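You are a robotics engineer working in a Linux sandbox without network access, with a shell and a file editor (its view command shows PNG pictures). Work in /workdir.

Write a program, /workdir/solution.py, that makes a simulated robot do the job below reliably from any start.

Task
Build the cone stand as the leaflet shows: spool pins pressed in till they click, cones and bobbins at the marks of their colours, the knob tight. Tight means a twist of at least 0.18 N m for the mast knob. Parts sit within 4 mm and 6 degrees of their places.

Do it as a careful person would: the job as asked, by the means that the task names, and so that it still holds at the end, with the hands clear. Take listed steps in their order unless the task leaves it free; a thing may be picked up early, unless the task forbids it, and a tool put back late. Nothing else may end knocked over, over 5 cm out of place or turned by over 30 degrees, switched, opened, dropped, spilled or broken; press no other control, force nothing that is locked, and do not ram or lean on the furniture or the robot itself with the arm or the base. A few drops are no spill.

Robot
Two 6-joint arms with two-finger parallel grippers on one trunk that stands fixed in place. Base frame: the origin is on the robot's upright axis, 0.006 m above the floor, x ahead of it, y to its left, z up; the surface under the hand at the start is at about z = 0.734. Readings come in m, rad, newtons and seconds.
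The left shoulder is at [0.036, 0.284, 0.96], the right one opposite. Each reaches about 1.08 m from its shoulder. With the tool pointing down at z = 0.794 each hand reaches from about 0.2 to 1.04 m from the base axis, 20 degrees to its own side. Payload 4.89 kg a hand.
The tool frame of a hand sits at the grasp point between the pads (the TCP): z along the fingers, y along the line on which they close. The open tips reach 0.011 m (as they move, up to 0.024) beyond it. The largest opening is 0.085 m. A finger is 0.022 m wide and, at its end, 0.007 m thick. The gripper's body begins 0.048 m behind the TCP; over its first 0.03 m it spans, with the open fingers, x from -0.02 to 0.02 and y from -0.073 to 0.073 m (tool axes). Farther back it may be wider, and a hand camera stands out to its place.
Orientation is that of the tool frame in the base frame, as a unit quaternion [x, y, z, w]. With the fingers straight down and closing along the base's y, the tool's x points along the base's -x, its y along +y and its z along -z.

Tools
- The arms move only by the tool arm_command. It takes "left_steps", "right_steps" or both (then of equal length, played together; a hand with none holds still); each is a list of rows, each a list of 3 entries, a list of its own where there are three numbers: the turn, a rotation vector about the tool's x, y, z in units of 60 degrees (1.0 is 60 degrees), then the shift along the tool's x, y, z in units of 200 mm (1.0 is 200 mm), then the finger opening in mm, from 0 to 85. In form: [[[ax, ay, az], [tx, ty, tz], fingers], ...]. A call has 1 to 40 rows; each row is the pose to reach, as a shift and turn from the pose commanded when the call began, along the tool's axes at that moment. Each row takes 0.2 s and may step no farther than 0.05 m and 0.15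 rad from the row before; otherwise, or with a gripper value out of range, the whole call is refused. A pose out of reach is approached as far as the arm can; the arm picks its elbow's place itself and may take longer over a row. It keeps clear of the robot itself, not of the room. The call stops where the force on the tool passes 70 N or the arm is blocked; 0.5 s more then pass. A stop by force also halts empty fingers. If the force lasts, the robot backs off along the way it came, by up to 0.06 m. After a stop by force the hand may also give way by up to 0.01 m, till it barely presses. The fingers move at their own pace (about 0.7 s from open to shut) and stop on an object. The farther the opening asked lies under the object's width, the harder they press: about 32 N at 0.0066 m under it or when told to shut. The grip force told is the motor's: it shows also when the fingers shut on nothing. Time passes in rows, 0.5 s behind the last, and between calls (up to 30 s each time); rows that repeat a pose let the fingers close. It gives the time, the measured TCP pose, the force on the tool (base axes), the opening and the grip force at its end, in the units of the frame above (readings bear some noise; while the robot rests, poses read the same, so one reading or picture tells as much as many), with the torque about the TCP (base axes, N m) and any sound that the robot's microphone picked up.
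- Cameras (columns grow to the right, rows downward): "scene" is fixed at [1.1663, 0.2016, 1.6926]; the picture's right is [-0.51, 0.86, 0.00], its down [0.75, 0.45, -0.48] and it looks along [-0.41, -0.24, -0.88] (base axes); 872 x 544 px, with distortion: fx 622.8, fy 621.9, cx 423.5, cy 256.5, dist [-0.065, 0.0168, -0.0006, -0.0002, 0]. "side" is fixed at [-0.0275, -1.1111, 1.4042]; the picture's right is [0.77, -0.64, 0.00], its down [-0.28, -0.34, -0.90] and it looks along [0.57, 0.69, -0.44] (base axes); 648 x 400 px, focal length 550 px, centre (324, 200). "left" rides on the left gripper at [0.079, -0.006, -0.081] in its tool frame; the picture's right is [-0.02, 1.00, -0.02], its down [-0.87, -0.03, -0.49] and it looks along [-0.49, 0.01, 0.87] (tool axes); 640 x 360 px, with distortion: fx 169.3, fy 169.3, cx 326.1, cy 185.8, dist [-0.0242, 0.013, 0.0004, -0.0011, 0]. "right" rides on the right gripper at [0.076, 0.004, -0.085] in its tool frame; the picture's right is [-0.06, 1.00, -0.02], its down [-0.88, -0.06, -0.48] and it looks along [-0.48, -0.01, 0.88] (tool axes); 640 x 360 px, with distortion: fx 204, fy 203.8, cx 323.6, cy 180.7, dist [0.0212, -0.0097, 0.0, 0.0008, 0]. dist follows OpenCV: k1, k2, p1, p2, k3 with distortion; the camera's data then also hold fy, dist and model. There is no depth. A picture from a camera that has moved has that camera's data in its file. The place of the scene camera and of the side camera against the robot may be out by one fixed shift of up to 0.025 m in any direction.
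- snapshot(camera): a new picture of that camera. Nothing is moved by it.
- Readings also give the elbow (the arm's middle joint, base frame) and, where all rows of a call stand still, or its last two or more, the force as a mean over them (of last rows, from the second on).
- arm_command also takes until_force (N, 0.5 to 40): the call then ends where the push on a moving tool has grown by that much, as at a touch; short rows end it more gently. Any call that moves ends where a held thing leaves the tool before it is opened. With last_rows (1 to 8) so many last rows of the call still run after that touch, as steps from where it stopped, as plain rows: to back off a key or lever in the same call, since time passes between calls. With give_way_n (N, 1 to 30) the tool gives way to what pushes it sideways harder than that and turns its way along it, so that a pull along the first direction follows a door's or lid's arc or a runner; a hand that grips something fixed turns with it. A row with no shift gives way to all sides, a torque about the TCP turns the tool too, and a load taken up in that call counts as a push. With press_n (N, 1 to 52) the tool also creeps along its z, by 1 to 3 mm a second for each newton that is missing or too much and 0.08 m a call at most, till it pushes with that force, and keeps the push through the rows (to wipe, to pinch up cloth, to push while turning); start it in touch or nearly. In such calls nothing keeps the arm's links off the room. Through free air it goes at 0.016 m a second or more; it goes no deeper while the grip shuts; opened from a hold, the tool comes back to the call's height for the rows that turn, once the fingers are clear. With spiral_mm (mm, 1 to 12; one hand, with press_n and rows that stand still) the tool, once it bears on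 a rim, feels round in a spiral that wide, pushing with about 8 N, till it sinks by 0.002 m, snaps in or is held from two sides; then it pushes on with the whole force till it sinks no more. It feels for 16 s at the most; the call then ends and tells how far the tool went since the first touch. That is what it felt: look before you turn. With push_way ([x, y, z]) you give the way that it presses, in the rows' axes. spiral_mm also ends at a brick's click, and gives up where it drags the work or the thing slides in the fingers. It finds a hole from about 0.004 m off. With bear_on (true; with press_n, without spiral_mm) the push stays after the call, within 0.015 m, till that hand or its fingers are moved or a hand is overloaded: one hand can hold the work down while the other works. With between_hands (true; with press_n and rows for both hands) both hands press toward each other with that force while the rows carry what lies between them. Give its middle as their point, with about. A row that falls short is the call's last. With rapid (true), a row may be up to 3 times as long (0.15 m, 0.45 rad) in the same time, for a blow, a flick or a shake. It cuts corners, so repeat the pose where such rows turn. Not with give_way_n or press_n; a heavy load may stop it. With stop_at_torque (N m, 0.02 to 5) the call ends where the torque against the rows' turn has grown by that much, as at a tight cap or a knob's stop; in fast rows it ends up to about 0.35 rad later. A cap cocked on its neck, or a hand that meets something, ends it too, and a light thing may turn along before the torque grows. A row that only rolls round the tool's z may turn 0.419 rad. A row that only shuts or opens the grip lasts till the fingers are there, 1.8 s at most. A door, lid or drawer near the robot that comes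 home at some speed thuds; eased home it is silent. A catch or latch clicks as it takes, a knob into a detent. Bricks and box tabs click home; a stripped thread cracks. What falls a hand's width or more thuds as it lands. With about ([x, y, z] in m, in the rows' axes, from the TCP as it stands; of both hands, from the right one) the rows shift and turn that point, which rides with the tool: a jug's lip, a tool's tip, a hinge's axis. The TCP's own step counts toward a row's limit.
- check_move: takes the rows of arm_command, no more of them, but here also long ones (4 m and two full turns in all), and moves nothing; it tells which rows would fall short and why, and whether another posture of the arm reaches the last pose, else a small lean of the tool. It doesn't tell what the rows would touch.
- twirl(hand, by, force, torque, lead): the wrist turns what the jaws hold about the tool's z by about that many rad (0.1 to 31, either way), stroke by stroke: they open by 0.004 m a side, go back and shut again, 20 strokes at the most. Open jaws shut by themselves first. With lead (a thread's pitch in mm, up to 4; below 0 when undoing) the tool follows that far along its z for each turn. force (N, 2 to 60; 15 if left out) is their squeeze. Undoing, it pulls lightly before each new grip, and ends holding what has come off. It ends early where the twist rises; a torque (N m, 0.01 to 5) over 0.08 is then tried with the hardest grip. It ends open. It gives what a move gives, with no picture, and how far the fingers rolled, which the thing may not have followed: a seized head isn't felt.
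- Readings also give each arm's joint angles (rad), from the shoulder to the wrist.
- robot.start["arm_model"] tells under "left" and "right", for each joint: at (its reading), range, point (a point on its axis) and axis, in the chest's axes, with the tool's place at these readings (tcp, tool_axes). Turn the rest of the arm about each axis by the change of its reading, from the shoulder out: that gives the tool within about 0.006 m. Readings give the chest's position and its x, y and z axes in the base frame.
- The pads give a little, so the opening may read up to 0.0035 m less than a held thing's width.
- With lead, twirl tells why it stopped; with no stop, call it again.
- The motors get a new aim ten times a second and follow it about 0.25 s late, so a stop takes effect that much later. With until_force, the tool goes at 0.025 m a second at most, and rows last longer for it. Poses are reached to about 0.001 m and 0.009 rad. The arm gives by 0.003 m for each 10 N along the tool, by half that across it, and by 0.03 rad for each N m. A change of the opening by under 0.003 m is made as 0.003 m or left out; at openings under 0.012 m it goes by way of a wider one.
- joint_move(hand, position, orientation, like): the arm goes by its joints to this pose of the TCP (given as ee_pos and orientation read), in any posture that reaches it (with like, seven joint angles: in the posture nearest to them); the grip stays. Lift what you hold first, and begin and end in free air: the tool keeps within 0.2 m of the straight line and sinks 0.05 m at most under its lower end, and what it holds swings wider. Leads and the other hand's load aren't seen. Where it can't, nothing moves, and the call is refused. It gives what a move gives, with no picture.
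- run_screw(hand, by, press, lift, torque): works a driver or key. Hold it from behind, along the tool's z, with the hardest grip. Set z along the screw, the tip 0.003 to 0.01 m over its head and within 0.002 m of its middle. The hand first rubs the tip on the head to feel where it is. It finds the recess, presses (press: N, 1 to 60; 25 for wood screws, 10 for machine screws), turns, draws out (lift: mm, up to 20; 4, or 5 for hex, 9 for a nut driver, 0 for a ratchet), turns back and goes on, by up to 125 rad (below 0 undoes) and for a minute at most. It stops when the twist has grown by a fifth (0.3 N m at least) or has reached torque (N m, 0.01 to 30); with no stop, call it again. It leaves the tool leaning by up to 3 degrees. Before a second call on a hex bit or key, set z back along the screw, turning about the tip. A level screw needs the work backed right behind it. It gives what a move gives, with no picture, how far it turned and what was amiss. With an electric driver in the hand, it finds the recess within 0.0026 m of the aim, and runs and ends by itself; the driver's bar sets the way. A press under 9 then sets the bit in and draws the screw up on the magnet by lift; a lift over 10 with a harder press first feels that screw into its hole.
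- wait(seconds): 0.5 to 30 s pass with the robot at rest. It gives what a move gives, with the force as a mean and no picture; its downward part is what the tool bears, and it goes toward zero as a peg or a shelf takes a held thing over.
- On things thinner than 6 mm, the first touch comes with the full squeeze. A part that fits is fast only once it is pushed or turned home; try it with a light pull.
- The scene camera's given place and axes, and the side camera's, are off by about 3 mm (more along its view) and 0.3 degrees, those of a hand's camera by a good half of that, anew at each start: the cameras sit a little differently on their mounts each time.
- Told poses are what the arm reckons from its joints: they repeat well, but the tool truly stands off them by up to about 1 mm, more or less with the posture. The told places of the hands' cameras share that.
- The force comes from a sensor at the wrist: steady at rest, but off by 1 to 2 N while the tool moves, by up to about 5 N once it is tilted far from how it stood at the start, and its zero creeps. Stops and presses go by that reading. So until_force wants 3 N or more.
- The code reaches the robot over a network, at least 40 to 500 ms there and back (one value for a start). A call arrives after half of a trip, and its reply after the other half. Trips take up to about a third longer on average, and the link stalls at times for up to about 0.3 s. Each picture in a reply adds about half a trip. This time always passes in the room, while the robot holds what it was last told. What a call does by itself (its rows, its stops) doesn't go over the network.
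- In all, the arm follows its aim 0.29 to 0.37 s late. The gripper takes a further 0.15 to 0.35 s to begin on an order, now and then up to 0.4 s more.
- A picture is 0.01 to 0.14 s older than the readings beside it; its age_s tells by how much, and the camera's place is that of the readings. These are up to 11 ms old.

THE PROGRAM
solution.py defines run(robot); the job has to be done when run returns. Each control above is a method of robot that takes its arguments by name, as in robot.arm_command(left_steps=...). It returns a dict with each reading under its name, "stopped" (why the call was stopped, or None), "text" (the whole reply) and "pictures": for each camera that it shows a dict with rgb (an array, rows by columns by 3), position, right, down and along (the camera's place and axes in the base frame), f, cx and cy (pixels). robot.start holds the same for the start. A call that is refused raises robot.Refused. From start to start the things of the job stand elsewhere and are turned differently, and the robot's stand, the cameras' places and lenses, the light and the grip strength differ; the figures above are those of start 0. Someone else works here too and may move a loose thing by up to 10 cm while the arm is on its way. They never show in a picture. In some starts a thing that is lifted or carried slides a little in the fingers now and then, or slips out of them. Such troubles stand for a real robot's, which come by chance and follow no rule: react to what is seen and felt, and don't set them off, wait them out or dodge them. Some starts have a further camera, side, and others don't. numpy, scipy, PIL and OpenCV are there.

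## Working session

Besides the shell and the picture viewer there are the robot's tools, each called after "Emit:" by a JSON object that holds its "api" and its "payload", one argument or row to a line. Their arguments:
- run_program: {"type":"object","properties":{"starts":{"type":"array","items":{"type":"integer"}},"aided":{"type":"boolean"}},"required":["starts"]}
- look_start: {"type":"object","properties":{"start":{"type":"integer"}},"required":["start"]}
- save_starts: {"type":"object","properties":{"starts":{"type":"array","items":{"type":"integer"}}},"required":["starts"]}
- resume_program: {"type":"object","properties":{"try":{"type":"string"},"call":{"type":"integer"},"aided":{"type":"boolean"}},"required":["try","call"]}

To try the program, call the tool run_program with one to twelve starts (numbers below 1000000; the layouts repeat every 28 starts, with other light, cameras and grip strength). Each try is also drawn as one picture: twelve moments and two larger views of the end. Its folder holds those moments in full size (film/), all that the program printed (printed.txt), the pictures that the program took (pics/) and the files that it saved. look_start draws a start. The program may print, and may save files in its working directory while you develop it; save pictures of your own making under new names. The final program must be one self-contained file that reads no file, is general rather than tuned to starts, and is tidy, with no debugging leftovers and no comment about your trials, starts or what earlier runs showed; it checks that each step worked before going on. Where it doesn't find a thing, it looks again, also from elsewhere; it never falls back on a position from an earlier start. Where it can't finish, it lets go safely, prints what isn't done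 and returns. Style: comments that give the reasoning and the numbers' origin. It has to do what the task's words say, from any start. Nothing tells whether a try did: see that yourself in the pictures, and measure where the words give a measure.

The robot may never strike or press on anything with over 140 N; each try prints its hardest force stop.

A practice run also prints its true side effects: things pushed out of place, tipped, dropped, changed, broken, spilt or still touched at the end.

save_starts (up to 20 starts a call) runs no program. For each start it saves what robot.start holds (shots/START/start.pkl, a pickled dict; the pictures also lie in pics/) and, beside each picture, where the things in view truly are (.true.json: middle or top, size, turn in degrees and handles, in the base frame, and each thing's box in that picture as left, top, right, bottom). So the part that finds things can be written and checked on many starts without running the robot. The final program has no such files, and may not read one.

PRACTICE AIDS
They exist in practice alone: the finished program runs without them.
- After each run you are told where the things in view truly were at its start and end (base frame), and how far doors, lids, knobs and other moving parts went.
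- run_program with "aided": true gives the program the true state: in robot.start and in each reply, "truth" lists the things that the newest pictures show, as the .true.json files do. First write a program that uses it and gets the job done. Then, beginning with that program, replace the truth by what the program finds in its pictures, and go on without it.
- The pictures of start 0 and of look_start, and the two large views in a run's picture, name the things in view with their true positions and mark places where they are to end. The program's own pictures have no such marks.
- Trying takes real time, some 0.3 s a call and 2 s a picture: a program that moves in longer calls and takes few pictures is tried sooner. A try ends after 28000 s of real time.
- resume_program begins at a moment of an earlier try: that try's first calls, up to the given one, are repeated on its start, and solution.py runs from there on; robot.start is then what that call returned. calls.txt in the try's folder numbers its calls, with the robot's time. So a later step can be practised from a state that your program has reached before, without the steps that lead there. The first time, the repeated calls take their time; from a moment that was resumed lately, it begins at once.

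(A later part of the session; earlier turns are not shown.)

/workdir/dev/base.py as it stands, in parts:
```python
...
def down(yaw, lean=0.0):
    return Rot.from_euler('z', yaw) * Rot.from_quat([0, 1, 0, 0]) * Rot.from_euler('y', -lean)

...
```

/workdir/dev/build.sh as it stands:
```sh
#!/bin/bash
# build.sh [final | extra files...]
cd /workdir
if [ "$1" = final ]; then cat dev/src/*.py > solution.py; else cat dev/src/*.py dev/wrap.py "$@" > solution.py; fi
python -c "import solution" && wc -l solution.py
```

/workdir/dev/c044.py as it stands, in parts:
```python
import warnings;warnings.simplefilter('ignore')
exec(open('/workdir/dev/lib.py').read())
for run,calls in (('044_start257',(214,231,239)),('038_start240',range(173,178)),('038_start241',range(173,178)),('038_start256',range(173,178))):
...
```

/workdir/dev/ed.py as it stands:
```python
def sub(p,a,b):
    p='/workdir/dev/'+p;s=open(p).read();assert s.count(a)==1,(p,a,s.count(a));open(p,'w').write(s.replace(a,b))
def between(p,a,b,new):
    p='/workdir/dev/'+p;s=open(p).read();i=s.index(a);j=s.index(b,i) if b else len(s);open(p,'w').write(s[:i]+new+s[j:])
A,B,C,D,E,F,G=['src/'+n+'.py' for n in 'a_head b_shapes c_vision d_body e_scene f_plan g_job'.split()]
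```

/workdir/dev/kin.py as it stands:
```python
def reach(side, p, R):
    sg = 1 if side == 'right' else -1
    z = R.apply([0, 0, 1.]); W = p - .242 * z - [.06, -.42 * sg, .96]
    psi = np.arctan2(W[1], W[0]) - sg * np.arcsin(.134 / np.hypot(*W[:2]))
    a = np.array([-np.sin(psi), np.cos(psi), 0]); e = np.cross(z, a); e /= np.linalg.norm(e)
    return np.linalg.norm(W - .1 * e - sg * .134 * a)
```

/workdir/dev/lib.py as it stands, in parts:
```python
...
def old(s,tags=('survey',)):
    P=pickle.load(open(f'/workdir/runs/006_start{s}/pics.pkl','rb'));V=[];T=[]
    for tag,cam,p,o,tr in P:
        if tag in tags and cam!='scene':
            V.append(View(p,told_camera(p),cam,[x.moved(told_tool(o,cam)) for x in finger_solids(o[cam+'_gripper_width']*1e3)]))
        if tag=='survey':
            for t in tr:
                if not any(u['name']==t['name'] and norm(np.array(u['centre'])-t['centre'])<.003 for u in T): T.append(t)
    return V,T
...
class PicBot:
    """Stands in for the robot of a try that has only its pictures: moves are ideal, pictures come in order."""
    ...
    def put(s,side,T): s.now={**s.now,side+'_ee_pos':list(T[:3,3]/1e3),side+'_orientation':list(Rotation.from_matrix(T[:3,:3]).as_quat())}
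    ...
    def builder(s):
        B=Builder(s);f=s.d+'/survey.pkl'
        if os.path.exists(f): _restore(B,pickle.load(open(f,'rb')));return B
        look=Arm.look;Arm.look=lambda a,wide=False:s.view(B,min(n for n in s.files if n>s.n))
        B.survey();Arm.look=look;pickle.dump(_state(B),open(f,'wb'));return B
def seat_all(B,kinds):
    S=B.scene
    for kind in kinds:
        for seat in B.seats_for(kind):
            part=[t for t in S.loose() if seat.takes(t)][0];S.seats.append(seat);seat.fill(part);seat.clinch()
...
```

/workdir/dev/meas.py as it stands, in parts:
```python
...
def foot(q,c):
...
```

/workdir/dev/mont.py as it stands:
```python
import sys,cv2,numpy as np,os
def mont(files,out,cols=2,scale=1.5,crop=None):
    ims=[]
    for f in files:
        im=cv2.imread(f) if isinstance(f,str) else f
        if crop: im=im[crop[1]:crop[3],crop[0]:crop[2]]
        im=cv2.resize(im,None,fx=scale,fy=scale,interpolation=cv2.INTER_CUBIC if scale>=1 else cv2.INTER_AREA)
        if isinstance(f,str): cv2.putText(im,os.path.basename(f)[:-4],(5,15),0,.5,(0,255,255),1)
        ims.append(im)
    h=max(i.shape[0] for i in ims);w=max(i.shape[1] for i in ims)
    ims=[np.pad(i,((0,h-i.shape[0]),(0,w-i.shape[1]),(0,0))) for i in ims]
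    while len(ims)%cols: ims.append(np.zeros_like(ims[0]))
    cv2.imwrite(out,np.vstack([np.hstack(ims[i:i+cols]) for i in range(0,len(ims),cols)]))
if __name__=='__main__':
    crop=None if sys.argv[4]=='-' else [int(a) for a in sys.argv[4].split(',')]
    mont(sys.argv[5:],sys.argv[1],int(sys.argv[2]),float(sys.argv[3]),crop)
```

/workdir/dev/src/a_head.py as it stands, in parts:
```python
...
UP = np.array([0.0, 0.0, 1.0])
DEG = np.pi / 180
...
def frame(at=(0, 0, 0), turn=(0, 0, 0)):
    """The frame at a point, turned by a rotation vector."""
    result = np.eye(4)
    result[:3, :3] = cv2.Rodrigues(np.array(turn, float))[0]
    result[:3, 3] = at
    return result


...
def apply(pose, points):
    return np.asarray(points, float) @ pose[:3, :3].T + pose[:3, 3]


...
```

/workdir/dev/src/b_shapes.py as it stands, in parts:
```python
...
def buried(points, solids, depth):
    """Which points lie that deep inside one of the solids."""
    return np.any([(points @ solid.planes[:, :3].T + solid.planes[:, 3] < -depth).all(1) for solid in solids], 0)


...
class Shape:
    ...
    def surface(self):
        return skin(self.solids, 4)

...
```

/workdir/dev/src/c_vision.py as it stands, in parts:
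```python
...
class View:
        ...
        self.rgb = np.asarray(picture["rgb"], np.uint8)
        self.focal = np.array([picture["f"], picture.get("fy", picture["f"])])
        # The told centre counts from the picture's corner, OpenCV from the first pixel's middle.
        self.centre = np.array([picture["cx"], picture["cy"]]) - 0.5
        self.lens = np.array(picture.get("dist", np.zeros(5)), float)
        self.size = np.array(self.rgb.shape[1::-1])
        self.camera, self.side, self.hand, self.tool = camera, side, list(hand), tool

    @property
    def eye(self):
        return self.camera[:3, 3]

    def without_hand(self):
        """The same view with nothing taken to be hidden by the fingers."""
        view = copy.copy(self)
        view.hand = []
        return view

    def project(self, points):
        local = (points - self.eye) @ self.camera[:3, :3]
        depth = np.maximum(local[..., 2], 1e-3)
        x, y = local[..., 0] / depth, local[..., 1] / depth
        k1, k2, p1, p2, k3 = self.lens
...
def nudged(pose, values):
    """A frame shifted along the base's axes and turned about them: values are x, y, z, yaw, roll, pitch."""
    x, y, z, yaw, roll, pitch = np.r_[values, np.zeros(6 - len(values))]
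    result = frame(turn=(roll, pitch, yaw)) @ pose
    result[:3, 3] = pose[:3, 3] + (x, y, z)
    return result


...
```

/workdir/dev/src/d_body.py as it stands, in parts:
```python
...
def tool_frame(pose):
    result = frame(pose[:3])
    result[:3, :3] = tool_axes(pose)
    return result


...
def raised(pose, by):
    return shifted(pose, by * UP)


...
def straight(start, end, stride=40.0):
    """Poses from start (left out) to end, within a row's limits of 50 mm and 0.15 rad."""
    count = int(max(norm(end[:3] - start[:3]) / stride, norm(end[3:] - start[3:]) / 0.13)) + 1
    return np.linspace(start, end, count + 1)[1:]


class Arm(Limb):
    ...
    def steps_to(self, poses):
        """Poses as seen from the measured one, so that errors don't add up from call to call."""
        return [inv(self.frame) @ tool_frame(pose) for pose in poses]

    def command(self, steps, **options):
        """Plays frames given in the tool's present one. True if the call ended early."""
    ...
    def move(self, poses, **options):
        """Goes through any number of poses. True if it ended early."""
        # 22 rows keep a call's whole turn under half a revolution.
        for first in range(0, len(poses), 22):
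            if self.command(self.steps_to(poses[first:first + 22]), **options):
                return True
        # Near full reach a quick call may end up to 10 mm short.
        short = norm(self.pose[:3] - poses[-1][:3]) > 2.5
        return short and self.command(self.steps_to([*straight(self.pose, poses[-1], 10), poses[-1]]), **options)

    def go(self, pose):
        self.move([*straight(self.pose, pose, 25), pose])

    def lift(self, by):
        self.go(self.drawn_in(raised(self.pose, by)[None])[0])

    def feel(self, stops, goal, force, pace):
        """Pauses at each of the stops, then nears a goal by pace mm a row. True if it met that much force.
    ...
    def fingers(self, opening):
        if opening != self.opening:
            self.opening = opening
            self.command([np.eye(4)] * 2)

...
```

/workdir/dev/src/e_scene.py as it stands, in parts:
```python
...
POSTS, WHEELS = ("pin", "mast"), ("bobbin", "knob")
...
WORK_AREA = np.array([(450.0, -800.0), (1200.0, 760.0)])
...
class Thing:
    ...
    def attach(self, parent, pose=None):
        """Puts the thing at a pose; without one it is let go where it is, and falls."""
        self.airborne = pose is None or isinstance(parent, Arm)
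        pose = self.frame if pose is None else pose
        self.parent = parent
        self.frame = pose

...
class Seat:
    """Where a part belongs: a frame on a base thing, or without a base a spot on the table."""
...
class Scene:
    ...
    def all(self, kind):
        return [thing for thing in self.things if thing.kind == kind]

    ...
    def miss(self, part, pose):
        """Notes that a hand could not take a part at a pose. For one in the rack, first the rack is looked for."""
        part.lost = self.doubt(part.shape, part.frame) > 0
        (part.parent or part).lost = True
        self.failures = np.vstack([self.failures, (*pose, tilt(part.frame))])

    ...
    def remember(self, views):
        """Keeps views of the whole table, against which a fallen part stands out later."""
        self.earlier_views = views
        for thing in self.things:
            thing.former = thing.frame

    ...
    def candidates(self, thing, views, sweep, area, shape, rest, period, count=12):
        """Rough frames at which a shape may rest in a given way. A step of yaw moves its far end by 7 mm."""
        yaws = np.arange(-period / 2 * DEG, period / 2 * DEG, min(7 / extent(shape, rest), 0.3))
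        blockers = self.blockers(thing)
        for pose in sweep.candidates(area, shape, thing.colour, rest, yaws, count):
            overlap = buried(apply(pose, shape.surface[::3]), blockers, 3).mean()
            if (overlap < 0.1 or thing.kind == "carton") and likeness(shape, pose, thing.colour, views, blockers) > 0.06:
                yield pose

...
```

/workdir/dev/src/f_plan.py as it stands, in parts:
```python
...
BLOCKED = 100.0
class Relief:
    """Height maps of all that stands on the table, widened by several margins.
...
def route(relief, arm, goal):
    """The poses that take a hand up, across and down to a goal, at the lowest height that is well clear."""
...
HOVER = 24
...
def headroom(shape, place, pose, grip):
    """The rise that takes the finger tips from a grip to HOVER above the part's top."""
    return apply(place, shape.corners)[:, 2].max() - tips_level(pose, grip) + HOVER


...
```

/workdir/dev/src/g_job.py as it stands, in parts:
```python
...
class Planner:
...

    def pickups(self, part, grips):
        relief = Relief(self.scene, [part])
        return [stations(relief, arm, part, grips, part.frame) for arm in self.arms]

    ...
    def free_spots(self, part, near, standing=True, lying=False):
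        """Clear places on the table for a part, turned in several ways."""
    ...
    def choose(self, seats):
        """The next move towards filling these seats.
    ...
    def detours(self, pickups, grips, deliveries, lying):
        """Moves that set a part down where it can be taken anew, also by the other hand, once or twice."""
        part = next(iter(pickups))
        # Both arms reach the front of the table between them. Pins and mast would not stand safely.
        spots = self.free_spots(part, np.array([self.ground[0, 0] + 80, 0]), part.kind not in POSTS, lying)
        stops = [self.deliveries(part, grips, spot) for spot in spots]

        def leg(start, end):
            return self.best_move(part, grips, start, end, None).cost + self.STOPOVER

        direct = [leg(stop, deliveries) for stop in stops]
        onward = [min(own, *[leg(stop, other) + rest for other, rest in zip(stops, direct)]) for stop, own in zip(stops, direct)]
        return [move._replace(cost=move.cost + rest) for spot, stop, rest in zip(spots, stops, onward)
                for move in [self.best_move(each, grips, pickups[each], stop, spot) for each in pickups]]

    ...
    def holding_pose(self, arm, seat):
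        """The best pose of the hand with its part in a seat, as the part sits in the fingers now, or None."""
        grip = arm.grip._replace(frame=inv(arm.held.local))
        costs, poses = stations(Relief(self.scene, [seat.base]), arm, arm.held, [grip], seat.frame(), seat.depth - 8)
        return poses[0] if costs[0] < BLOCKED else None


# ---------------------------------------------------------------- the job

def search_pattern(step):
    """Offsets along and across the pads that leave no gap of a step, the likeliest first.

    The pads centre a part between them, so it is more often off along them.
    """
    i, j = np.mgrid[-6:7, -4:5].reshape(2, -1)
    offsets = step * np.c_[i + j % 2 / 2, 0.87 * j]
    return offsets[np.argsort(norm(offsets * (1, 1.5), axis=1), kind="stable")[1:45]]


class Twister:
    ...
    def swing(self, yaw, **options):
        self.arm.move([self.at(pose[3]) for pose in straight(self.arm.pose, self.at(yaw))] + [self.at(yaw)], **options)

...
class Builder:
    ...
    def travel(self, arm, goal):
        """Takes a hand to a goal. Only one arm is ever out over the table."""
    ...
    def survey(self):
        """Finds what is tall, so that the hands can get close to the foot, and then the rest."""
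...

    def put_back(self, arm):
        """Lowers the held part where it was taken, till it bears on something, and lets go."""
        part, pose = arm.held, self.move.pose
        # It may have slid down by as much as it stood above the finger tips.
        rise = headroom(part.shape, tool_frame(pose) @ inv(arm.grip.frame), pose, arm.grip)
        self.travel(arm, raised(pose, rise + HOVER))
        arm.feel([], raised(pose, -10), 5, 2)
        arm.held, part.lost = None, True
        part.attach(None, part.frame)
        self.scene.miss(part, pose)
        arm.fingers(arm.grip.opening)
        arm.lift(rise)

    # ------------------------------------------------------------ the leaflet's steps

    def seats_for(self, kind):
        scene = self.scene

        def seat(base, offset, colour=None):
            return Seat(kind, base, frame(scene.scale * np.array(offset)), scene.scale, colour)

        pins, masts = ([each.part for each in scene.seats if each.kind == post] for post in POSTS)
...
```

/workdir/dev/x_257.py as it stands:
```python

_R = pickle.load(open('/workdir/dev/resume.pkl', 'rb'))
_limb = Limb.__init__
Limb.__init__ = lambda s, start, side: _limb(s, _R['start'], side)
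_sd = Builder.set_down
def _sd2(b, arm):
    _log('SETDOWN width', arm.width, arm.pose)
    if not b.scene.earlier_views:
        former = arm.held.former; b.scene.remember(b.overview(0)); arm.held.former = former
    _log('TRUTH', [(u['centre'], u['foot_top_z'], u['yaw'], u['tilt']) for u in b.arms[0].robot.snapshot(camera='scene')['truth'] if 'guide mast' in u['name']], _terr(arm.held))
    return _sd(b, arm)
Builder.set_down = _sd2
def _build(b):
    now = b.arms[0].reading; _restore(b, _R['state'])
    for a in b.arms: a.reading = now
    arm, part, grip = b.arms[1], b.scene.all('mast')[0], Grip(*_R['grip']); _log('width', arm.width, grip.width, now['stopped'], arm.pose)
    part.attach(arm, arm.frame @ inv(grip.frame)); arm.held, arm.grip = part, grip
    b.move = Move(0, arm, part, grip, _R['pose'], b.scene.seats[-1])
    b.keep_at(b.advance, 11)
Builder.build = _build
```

```bash
cd /workdir && python - <<'E'
exec(open('dev/ed.py').read())
between(D,"        for first in range(0, len(poses), 22):","    def go(self, pose):",'''        for first in range(0, len(poses), 22):
            rows = np.array(poses[first:first + 22])
            if self.command(self.steps_to(rows), **options):
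                return True
            # A quick call may end short: by 10 mm near full reach, by several rows on a wide swing.
            # It is taken up at the nearest row, with turns weighed by the hand's length of some 200 mm.
            left = rows[norm((rows - self.pose) * (1, 1, 1, 200, 200), axis=1).argmin():]
            short = norm(self.pose[:3] - rows[-1, :3]) > 2.5
            if short and self.command(self.steps_to([*straight(self.pose, left[0], 10), *left]), **options):
                return True
        return False

''')
sub(E,'''            overlap = buried(apply(pose, shape.surface[::3]), blockers, 3).mean()
''','''            # A search round a place near the table's edge also takes in the floor, whose lines resemble the long parts.
            if (apply(pose, shape.height / 2 * UP)[:2] < WORK_AREA[0] - 1).any():
                continue
            overlap = buried(apply(pose, shape.surface[::3]), blockers, 3).mean()
''')
sub(G,'''        return poses[0] if costs[0] < BLOCKED else None
''','''        return poses[0] if costs[0] < BLOCKED else None

    def laying_poses(self, arm):
        """Poses of the hand that hold the mast 20 degrees over a clear spot, with its foot on the table.

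        Those in which it points at the robot come first, as it is then the easiest to stand up again.
        """
        spots = self.free_spots(arm.held, self.common_ground, standing=False, lying=True)
        for spot in sorted(spots, key=lambda spot: round(spot.local[0, 2], 1)):
            roll, pitch, _ = 20 * DEG * np.cross(spot.local[:3, 2], UP)
            pose = self.holding_pose(arm, Seat("mast", None, nudged(spot.local, (0, 0, 0, 0, roll, pitch))))
            if pose is not None:
                yield pose
''')
sub(G,'''        # Both arms reach the front of the table between them. Pins and mast would not stand safely.
        spots = self.free_spots(part, np.array([self.ground[0, 0] + 80, 0]), part.kind not in POSTS, lying)
''','''        # Pins and mast would not stand safely.
        spots = self.free_spots(part, self.common_ground, part.kind not in POSTS, lying)
''')
sub(G,'''    def pickups(self, part, grips):
''','''    @property
    def common_ground(self):
        """The front of the table between the arms, which both of them reach."""
        return np.array([self.ground[0, 0] + 80, 0])

    def pickups(self, part, grips):
''')
between(G,"    def put_back(self, arm):","    # ------------------------------------------------------------ the leaflet's steps",'''    def put_back(self, arm):
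        """Lowers the held part where it was taken, till it bears on something, and lets go."""
        part, pose = arm.held, self.move.pose
        if part.kind == "mast" and arm.width < arm.grip.width - 1.5:
            # Caught by its tenon or stud, which are over 2 mm thinner, it hangs too askew to stand, so it is laid down.
            pose = next(self.planner.laying_poses(arm), pose)
        # It may have slid down by as much as it stood above the finger tips.
        rise = headroom(part.shape, tool_frame(pose) @ inv(arm.grip.frame), pose, arm.grip)
        self.travel(arm, raised(pose, rise + HOVER))
        arm.feel([], raised(pose, -10), 5, 2)
        arm.held = None
        part.attach(None, part.frame)
        self.scene.miss(part, self.move.pose)
        arm.fingers(arm.grip.opening)
        arm.lift(rise)

''')
E
cat > dev/c257c.py <<'E'
import warnings;warnings.simplefilter('ignore')
exec(open('/workdir/dev/lib.py').read())
for run in sorted(glob.glob('/workdir/runs/03*/survey.pkl'))[-7:]:
    r=PicBot(run.split('/')[-2]);B=r.builder();S=B.scene
    seat_all(B,['bobbin','pin','holder','cone']);seat,=B.seats_for('mast');S.seats.append(seat);S.remember([])
    m=B.planner.choose([seat]);arm=m.arm;part=m.part
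    r.put(arm.side,tool_frame(raised(m.pose,150)));arm.reading=r.now={**r.now,arm.side+'_gripper_width':.0053}
    part.attach(arm,frame(-60*UP)@arm.frame@inv(m.grip.frame));arm.held,arm.grip=part,m.grip
    P=list(B.planner.laying_poses(arm));p=P[0]
    rise=headroom(part.shape, tool_frame(p) @ inv(arm.grip.frame), p, arm.grip)
    print(run.split('/')[-2],arm.side,'grip lean %.0f'%(m.pose[4]/DEG),len(P),p[:3].round(),(p[3:]/DEG).round(),'rise %.0f'%rise,len(route(Relief(S),arm,raised(p,rise+HOVER))),apply(tool_frame(p)@part.local,[(0,0,0),(0,0,183)]).round().tolist())
E
timeout 300 python dev/c257c.py; dev/build.sh dev/x_257.py
```

```text
2546 solution.py
Traceback (most recent call last):
  File "/workdir/dev/c257c.py", line 6, in <module>
    m=B.planner.choose([seat]);arm=m.arm;part=m.part
  File "/workdir/dev/src/g_job.py", line 93, in choose
    raise Setback(f"no hand can get at the next {seats[0].kind} or its place")
Setback: no hand can get at the next mast or its place
```

```bash
cd /workdir && python - <<'E'
s=open('dev/c257c.py').read()
s=s.replace("    m=B.planner.choose([seat]);arm=m.arm;part=m.part\n","    try: m=B.planner.choose([seat]);arm=m.arm;part=m.part\n    except Setback as e: print(run,e,S.all('mast')[0].middle,S.foot.middle);continue\n")
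open('dev/c257c.py','w').write(s)
E
timeout 300 python dev/c257c.py
```

```text
/workdir/runs/031_start236/survey.pkl no hand can get at the next mast or its place [ 802.65 -530.47  764.36] [ 825.46 -246.74  769.06]
036_start254 right grip lean 18 7 [ 612. -155.  813.] [135. -52.] rise 57 28 [[745.0, -288.0, 740.0], [623.0, -167.0, 802.0]]
039_start257 right grip lean -18 7 [770. 249. 825.] [-0. 52.] rise 58 27 [[963.0, 249.0, 751.0], [791.0, 249.0, 813.0]]
039_start258 right grip lean 12 8 [571.  70. 823.] [180. -58.] rise 60 39 [[772.0, 70.0, 747.0], [600.0, 70.0, 809.0]]
039_start262 right grip lean 6 4 [545. 185. 819.] [180. -64.] rise 59 39 [[742.0, 185.0, 746.0], [570.0, 185.0, 808.0]]
```

Emit:
{"api": "resume_program", "payload": {
  "try": "039_start257",
  "call": 279,
  "aided": true
}}

```text
start 257: the program ran to its end; ended at 1343 s after 277 calls; force stops 0; side effects: none; picture: runs/045_start257/film.png
truly, at the start (base frame, m): cone stand foot middle [0.831, -0.01, 0.764], turned -108.0 degrees; cone holder middle [0.683, -0.166, 0.759], turned -79.0 degrees; thread cone middle [0.77, 0.2, 0.791], turned 150.0 degrees; cone holder middle [0.991, -0.264, 0.759], turned -22.0 degrees; thread cone middle [0.898, 0.273, 0.791], turned -81.0 degrees; cone holder middle [0.979, -0.095, 0.759], turned -114.0 degrees; thread cone middle [0.672, 0.259, 0.791], turned -79.0 degrees; cone holder middle [0.712, -0.304, 0.759], turned 128.0 degrees; thread cone middle [0.827, 0.281, 0.791], turned -72.0 degrees; wound bobbin middle [0.703, 0.002, 0.748], turned 53.0 degrees; wound bobbin middle [0.701, 0.046, 0.748], turned 16.0 degrees; guide mast middle [0.794, -0.376, 0.839], turned 38.0 degrees; thread guide bar middle [0.905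, 0.436, 0.75], turned -16.0 degrees; spool pin middle [0.92, -0.277, 0.783], turned 153.0 degrees; spool pin middle [0.89, -0.301, 0.783], turned -121.0 degrees; spool pin middle [0.86, -0.324, 0.783], turned -128.0 degrees
truly, at the end (base frame, m): cone stand foot middle [0.831, -0.01, 0.764], turned -108.0 degrees; cone holder middle [0.84, 0.026, 0.788], turned -22.0 degrees; thread cone middle [0.864, 0.097, 0.823], turned -168.0 degrees; cone holder middle [0.794, -0.116, 0.788], turned -25.0 degrees; thread cone middle [0.84, 0.026, 0.823], turned -98.0 degrees; cone holder middle [0.817, -0.045, 0.788], turned -86.0 degrees; thread cone middle [0.817, -0.045, 0.823], turned 23.0 degrees; cone holder middle [0.865, 0.097, 0.788], turned -25.0 degrees; thread cone middle [0.794, -0.116, 0.823], turned 29.0 degrees; wound bobbin middle [0.805, 0.078, 0.762], turned 65.0 degrees; wound bobbin middle [0.758, -0.065, 0.762], turned -2.0 degrees; guide mast middle [0.88, -0.026, 0.847], turned 72.0 degrees; thread guide bar middle [0.905, 0.436, 0.75], turned -16.0 degrees; mast knob middle [0.736, 0.144, 0.75], turned -45.0 degrees
Setback: the mast met something 22 mm too early
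Setback: the mast does not get home; it ends 17 mm above its seat
Setback: the mast does not get home; it ends 23 mm above its seat
Not done: bar not placed, knob not placed, no last check
```

```bash
cd /workdir; d=$(ls -d runs/* | tail -1); echo $d; grep -v "refresh" $d/log.txt | cut -c1-170 | head -50
```

```text
runs/045_start257
[0 0s] /workdir/runs/045_start257 2 True
[0 0s] width 5.3 9.601441862219895 None [878.17 -30.31 955.34  -1.9   -0.32]
[2 675s]   grip [-0.09 -0.06  0.  ] s0.32 sh0.53 [12.89 -0.14 -0.  ] s0.39 sh0.46 ERR [ 3.1 13.3 50.4] tilt 8
[3 676s]   cmd {'until_force': 5} l changed by as much as was asked; the comman  z 0.9525 F [-0.6, -0.2, 2.7] Tz -0.06 w 0.0053
[4 678s] SETBACK the mast met something 22 mm too early
[4 678s] SETDOWN width 5.3 [ 877.46  -31.   1006.04   -1.89   -0.31]
[32 722s] TRUTH [([0.599, -0.2, 0.916], [0.826, 1.007], -12.0, 16)] ERR [ 3.1 -0.6 -9.3] tilt 16
[35 738s]   cmd {'until_force': 5} -  z 0.8301 F [-1.1, 0.4, 2.2] Tz -0.08 w 0.0053
[36 740s]   cmd {'until_force': 5} -  z 0.8166 F [-1.1, 0.0, 2.1] Tz -0.02 w 0.0053
[63 790s] things mast [13.6  0.4 -0.2] tilt 90; cpu 83
[89 859s] AUDIT foo 73/4.3 mas 58/7.4 con 84/6.7 con 84/6.7 con 82/6.9 con 84/6.9 con 78/7.3 con 79/7.3 con 81/8.2 con 82/8.2 bar 68/6.2 hol 59/1.0 hol 59/1.1 hol 51/1.5 
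[89 859s] MOVE left mast cost 5.2 yaw 6 lean 0 grip [ -0.  20. 134.] -> None [672. 190. 747.] cpu 111
[94 898s]   cmd {'until_force': 7} -  z 0.7696 F [0.7, -0.1, -0.6] Tz 0.0 w 0.0319
[96 901s]   picked w 17.0 of 17.3 merit 0.61 ERR [ 12.9   0.7 -33.2] tilt 90
[99 907s]   grip [-0.25  0.06 -0.  ] s0.42 sh0.72 [-0.69  0.07  0.  ] s0.42 sh0.72 ERR [ -0.1 -13.7  -0.8] tilt 90
[100 911s]   cmd {'until_force': 5} l changed by as much as was asked; the comman  z 0.7691 F [0.4, 0.3, 0.0] Tz 0.0 w 0.017
[100 911s]   THREAD mast calls 1 gap -0.3
[102 914s] MOVE left mast cost 1.2 yaw -90 lean -48 grip [ -0.  21. 159.] -> foot [879. -27. 755.] cpu 114
[105 924s]   cmd {'until_force': 7} -  z 0.7676 F [0.3, 0.2, 0.5] Tz 0.03 w 0.0316
[107 926s]   picked w 17.0 of 17.3 merit 0.53 ERR [ -0.4 -14.5 -33.2] tilt 90
[110 934s]   grip [ 0.3  -0.05  0.  ] s0.37 sh0.90 [ 3.42 -0.09 -0.  ] s0.43 sh0.91 ERR [ 0.3 -1.2 14.6] tilt 180
[111 938s]   cmd {'until_force': 5} l changed by as much as was asked; the comman  z 0.9363 F [3.0, -0.9, 3.3] Tz 0.0 w 0.017
[112 941s]   cmd {'until_force': 5} l changed by as much as was asked; the comman  z 0.9364 F [3.1, -1.4, 2.8] Tz 0.03 w 0.017
[113 944s]   cmd {'until_force': 5} l changed by as much as was asked; the comman  z 0.9313 F [2.8, -0.7, 3.3] Tz -0.01 w 0.017
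[114 947s]   cmd {'until_force': 5} l changed by as much as was asked; the comman  z 0.9312 F [2.8, -0.8, 3.4] Tz -0.01 w 0.017
[115 949s]   cmd {'until_force': 5} l changed by as much as was asked; the comman  z 0.9312 F [2.6, -0.6, 3.7] Tz -0.01 w 0.017
[116 952s]   cmd {'until_force': 5} l changed by as much as was asked; the comman  z 0.9309 F [3.0, -1.1, 3.1] Tz 0.03 w 0.017
[117 954s]   cmd {'until_force': 5} l changed by as much as was asked; the comman  z 0.9311 F [2.9, -1.2, 3.3] Tz -0.01 w 0.017
[118 957s]   cmd {'until_force': 5} l changed by as much as was asked; the comman  z 0.931 F [2.6, -0.6, 2.8] Tz -0.02 w 0.017
[119 960s]   cmd {'until_force': 5} l changed by as much as was asked; the comman  z 0.9314 F [2.7, -1.0, 3.1] Tz 0.01 w 0.017
[120 962s]   cmd {'until_force': 5} l changed by as much as was asked; the comman  z 0.9312 F [3.0, -1.1, 2.9] Tz 0.0 w 0.017
[121 965s]   cmd {'until_force': 5} l changed by as much as was asked; the comman  z 0.9312 F [2.3, -0.8, 3.3] Tz 0.01 w 0.017
[122 967s]   cmd {'until_force': 5} l changed by as much as was asked; the comman  z 0.9312 F [2.2, -0.7, 3.5] Tz 0.0 w 0.017
[123 970s]   cmd {'until_force': 5} l changed by as much as was asked; the comman  z 0.9313 F [2.8, -1.1, 3.2] Tz -0.01 w 0.017
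[124 972s]   cmd {'until_force': 5} l changed by as much as was asked; the comman  z 0.9314 F [2.5, -0.7, 3.4] Tz -0.03 w 0.017
[125 975s]   cmd {'until_force': 5} l changed by as much as was asked; the comman  z 0.9313 F [2.6, -0.8, 3.2] Tz 0.0 w 0.017
[126 977s]   cmd {'until_force': 5} l changed by as much as was asked; the comman  z 0.9314 F [2.8, -0.5, 3.1] Tz 0.01 w 0.017
[127 980s]   cmd {'until_force': 5} l changed by as much as was asked; the comman  z 0.9315 F [2.6, -0.8, 3.2] Tz -0.04 w 0.017
[128 982s]   cmd {'until_force': 5} l changed by as much as was asked; the comman  z 0.9314 F [3.1, -0.3, 3.1] Tz 0.0 w 0.017
[129 985s]   cmd {'until_force': 5} l changed by as much as was asked; the comman  z 0.9314 F [2.6, -1.0, 3.6] Tz -0.02 w 0.017
[130 988s]   cmd {'until_force': 5} l changed by as much as was asked; the comman  z 0.9314 F [2.5, -0.9, 3.4] Tz 0.03 w 0.017
[131 990s]   cmd {'until_force': 5} l changed by as much as was asked; the comman  z 0.9315 F [2.5, -1.3, 3.1] Tz 0.01 w 0.017
[132 993s]   cmd {'until_force': 5} l changed by as much as was asked; the comman  z 0.9317 F [2.6, -1.0, 3.2] Tz 0.02 w 0.017
[133 995s]   cmd {'until_force': 5} l changed by as much as was asked; the comman  z 0.9317 F [2.5, -1.0, 3.5] Tz 0.01 w 0.017
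[134 998s]   cmd {'until_force': 5} l changed by as much as was asked; the comman  z 0.9314 F [2.6, -0.7, 3.0] Tz -0.01 w 0.017
[135 1000s]   cmd {'until_force': 5} l changed by as much as was asked; the comman  z 0.9317 F [2.3, -1.0, 3.3] Tz -0.02 w 0.017
[136 1003s]   cmd {'until_force': 5} l changed by as much as was asked; the comman  z 0.9317 F [3.1, -1.1, 3.4] Tz -0.01 w 0.017
[137 1005s]   cmd {'until_force': 5} l changed by as much as was asked; the comman  z 0.9317 F [2.6, -1.0, 3.5] Tz 0.02 w 0.017
[138 1008s]   cmd {'until_force': 5} l changed by as much as was asked; the comman  z 0.9318 F [2.6, -0.8, 3.3] Tz 0.0 w 0.017
[139 1010s]   cmd {'until_force': 5} l changed by as much as was asked; the comman  z 0.9319 F [2.5, -1.1, 3.1] Tz -0.03 w 0.017
```

```bash
cd /workdir && cat dev/build.sh && ls dev dev/src && wc -l dev/src/* && grep -n "def fallen_guesses" -A60 dev/src/*.py | head -150
```

```text
#!/bin/bash
# build.sh [final | extra files...]
cd /workdir
if [ "$1" = final ]; then cat dev/src/*.py > solution.py; else cat dev/src/*.py dev/wrap.py "$@" > solution.py; fi
python -c "import solution" && wc -l solution.py
dev:
at.py
base.py
build.sh
c044.py
c252.py
c254.py
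c254b.py
c257.py
c257b.py
c257c.py
calls.py
cbar.py
cbar2.py
cbar3.py
cbar4.py
cbar5.py
collect1.py
crops.py
drops.pkl
drops.py
dry.py
ed.py
endcheck.py
endpics.py
fallen.py
fallplan.py
feas.py
handm.py
kin.py
knob.py
leaf.py
leaf2.py
leafs.py
lg
lib.py
m1.py
m2.py
meas.py
meas2.py
merits.py
mkresume.py
mkresume2.py
mkresume257.py
mkscenes.py
mksurvey.py
mont.py
pics.py
plantest.py
probe.py
ranks.py
resume.pkl
scenes
seated.py
sec
slips.py
sm
solution_v11_final.py
solution_v12_final.py
solution_v9_final.py
src
src_v1
src_v10
src_v11
src_v12
src_v2
src_v3
src_v4
src_v5
src_v6
src_v7
src_v8
src_v9
surveys.py
surveys2.py
topview.py
vis.py
wrap.py
x_257.py
x_barloop.py
x_drop.py
x_mischief.py
x_resume.py
x_slant.py
x_thumb.py

dev/src:
a_head.py
b_shapes.py
c_vision.py
d_body.py
e_scene.py
f_plan.py
g_job.py
    84 dev/src/a_head.py
   235 dev/src/b_shapes.py
   344 dev/src/c_vision.py
   282 dev/src/d_body.py
   453 dev/src/e_scene.py
   285 dev/src/f_plan.py
   738 dev/src/g_job.py
  2421 total
dev/src/e_scene.py:323:    def fallen_guesses(self, thing, views, sweep, area):
dev/src/e_scene.py-324-        """The sightings of a part that has fallen into or onto a seat, or lies in any way on the table or on other things."""
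dev/src/e_scene.py-325-        shape, blockers = thing.shape, self.blockers(thing)
dev/src/e_scene.py-326-        poses = [seat.frame(seat.proud) for seat in self.seats if seat.kind == thing.kind and not seat.part]
dev/src/e_scene.py-327-        poses = [pose for pose in poses if norm(pose[:2, 3] - thing.middle[:2]) < 15]
dev/src/e_scene.py-328-        if thing.kind in ("holder", "cone"):
dev/src/e_scene.py-329-            # These may also hang cocked part way up a pin.
dev/src/e_scene.py-330-            perches = [nudged(pose, (0, 0, rise, 0, *lean[:2])) for pose in poses
dev/src/e_scene.py-331-                       for rise in (20, 45) for lean in circle(15 * DEG, 0, count=8)]
dev/src/e_scene.py-332-            poses += [self.sight(thing, views, COCKED, perch).frame for perch in perches]
dev/src/e_scene.py-333-        # The steps in the scene are the foot's plate, 14 mm high, and the bosses and the rack, 13 mm more.
dev/src/e_scene.py-334-        for angles, (lift, rise) in itertools.product([(0, 0), *FALLEN[thing.kind]],
dev/src/e_scene.py-335-                                                      [*itertools.product((0, PLATE_TOP), (0, 15, -15)), (27, 0)]):
dev/src/e_scene.py-336-            length = np.ptp(apply(resting(shape, 0, *angles), shape.corners)[:, 0])
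dev/src/e_scene.py-337-            if length > 40 or not rise:
dev/src/e_scene.py-338-                rest = resting(shape, self.table + lift * self.scale, *angles, slope=rise / (0.75 * length))
dev/src/e_scene.py-339-                period = 360 if angles[0] % 180 or rise else PERIODS.get(thing.kind, 1)
dev/src/e_scene.py-340-                poses += [pose for pose in self.candidates(thing, views, sweep, area, shape, rest, period)
dev/src/e_scene.py-341-                          if not lift or buried(apply(pose, shape.surface) - 5 * UP, blockers, -3).any()]
dev/src/e_scene.py-342-        for pose in poses:
dev/src/e_scene.py-343-            level = propped = self.sight(thing, views, 3, pose)
dev/src/e_scene.py-344-            for _ in range(2):
dev/src/e_scene.py-345-                if propped.merit > 0.2:
dev/src/e_scene.py-346-                    propped = self.sight(thing, views, freedom(thing, pose, 3, propped=True), propped.frame)
dev/src/e_scene.py-347-            # A fit that is free to tilt gains up to 0.08 from that freedom alone.
dev/src/e_scene.py-348-            yield from convincing([level, propped._replace(merit=propped.merit - 0.08)], 1, FOUND - 0.12)
dev/src/e_scene.py-349-
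dev/src/e_scene.py-350-    def rolled_guesses(self, bar, views, guesses):
dev/src/e_scene.py-351-        """The bar's best sightings, each rolled onto all four faces, slid along and rated also by its eyelets.
dev/src/e_scene.py-352-
dev/src/e_scene.py-353-        Its long edges alone fit on any face and anywhere along it.
dev/src/e_scene.py-354-        """
dev/src/e_scene.py-355-        middle, blockers = frame(bar.shape.height / 2 * UP), self.blockers(bar)
dev/src/e_scene.py-356-
dev/src/e_scene.py-357-        def contrast(pose):
dev/src/e_scene.py-358-            return eyelet_contrast(bar.shape, pose, views, blockers)
dev/src/e_scene.py-359-
dev/src/e_scene.py-360-        for guess, roll in itertools.product(sorted(guesses, key=lambda seen: -seen.merit)[:8], range(0, 360, 90)):
dev/src/e_scene.py-361-            rough = self.sight(bar, views, 5, guess.frame @ middle @ frame(turn=(roll * DEG, 0, 0)) @ inv(middle)).frame
dev/src/e_scene.py-362-            pose = max((rough @ frame((slide, 0, 0)) for slide in range(-60, 61, 3)), key=contrast)
dev/src/e_scene.py-363-            for seen in convincing([self.sight(bar, views, 2, pose)], 0.6, GONE):
dev/src/e_scene.py-364-                yield seen._replace(merit=seen.merit + min(contrast(seen.frame), 0.3) - 0.1)
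dev/src/e_scene.py-365-
dev/src/e_scene.py-366-    def calibrate(self, arms, views):
dev/src/e_scene.py-367-        """Finds how each camera truly sits, from the foot seen all round and from the pads in the pictures.
dev/src/e_scene.py-368-
dev/src/e_scene.py-369-        The told places are off by some 2 mm, more than the fits of the kit allow.
dev/src/e_scene.py-370-        """
dev/src/e_scene.py-371-        def place(values, view):
dev/src/e_scene.py-372-            own = values[5:].reshape(2, 9)[[arm.side for arm in arms].index(view.side)]
dev/src/e_scene.py-373-            error = view.camera @ inv(frame(own[:3], own[3:6])) @ inv(view.camera)
dev/src/e_scene.py-374-            return error @ frame(own[6:]) @ nudged(self.foot.frame, values[:4]) @ zoom(self.scale + values[4])
dev/src/e_scene.py-375-
dev/src/e_scene.py-376-        # The foot's pose and scale; then for each arm the camera's shift and turn and the arm's own error.
dev/src/e_scene.py-377-        spread = (3, 3, 3, 0.01, 0.01) + (1.7, 1.7, 2.2, 0.003, 0.003, 0.003, 0.4, 0.4, 0.4) * 2
dev/src/e_scene.py-378-        nominal, blockers = foot_shape(1), self.blockers(self.foot)
dev/src/e_scene.py-379-        values = fit(nominal, place, spread, views, blockers, roam=0.4, rounds=4).values
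dev/src/e_scene.py-380-        traces = [Trace(nominal, place, values, view, blockers) for view in views]
dev/src/e_scene.py-381-        if any(trace.share > 0.5 and trace.agreement().mean() < 0.2 for trace in traces):
dev/src/e_scene.py-382-            raise Setback("the pictures disagree about the foot's place")
dev/src/e_scene.py-383-        self.foot.frame = nudged(self.foot.frame, values[:4])
```

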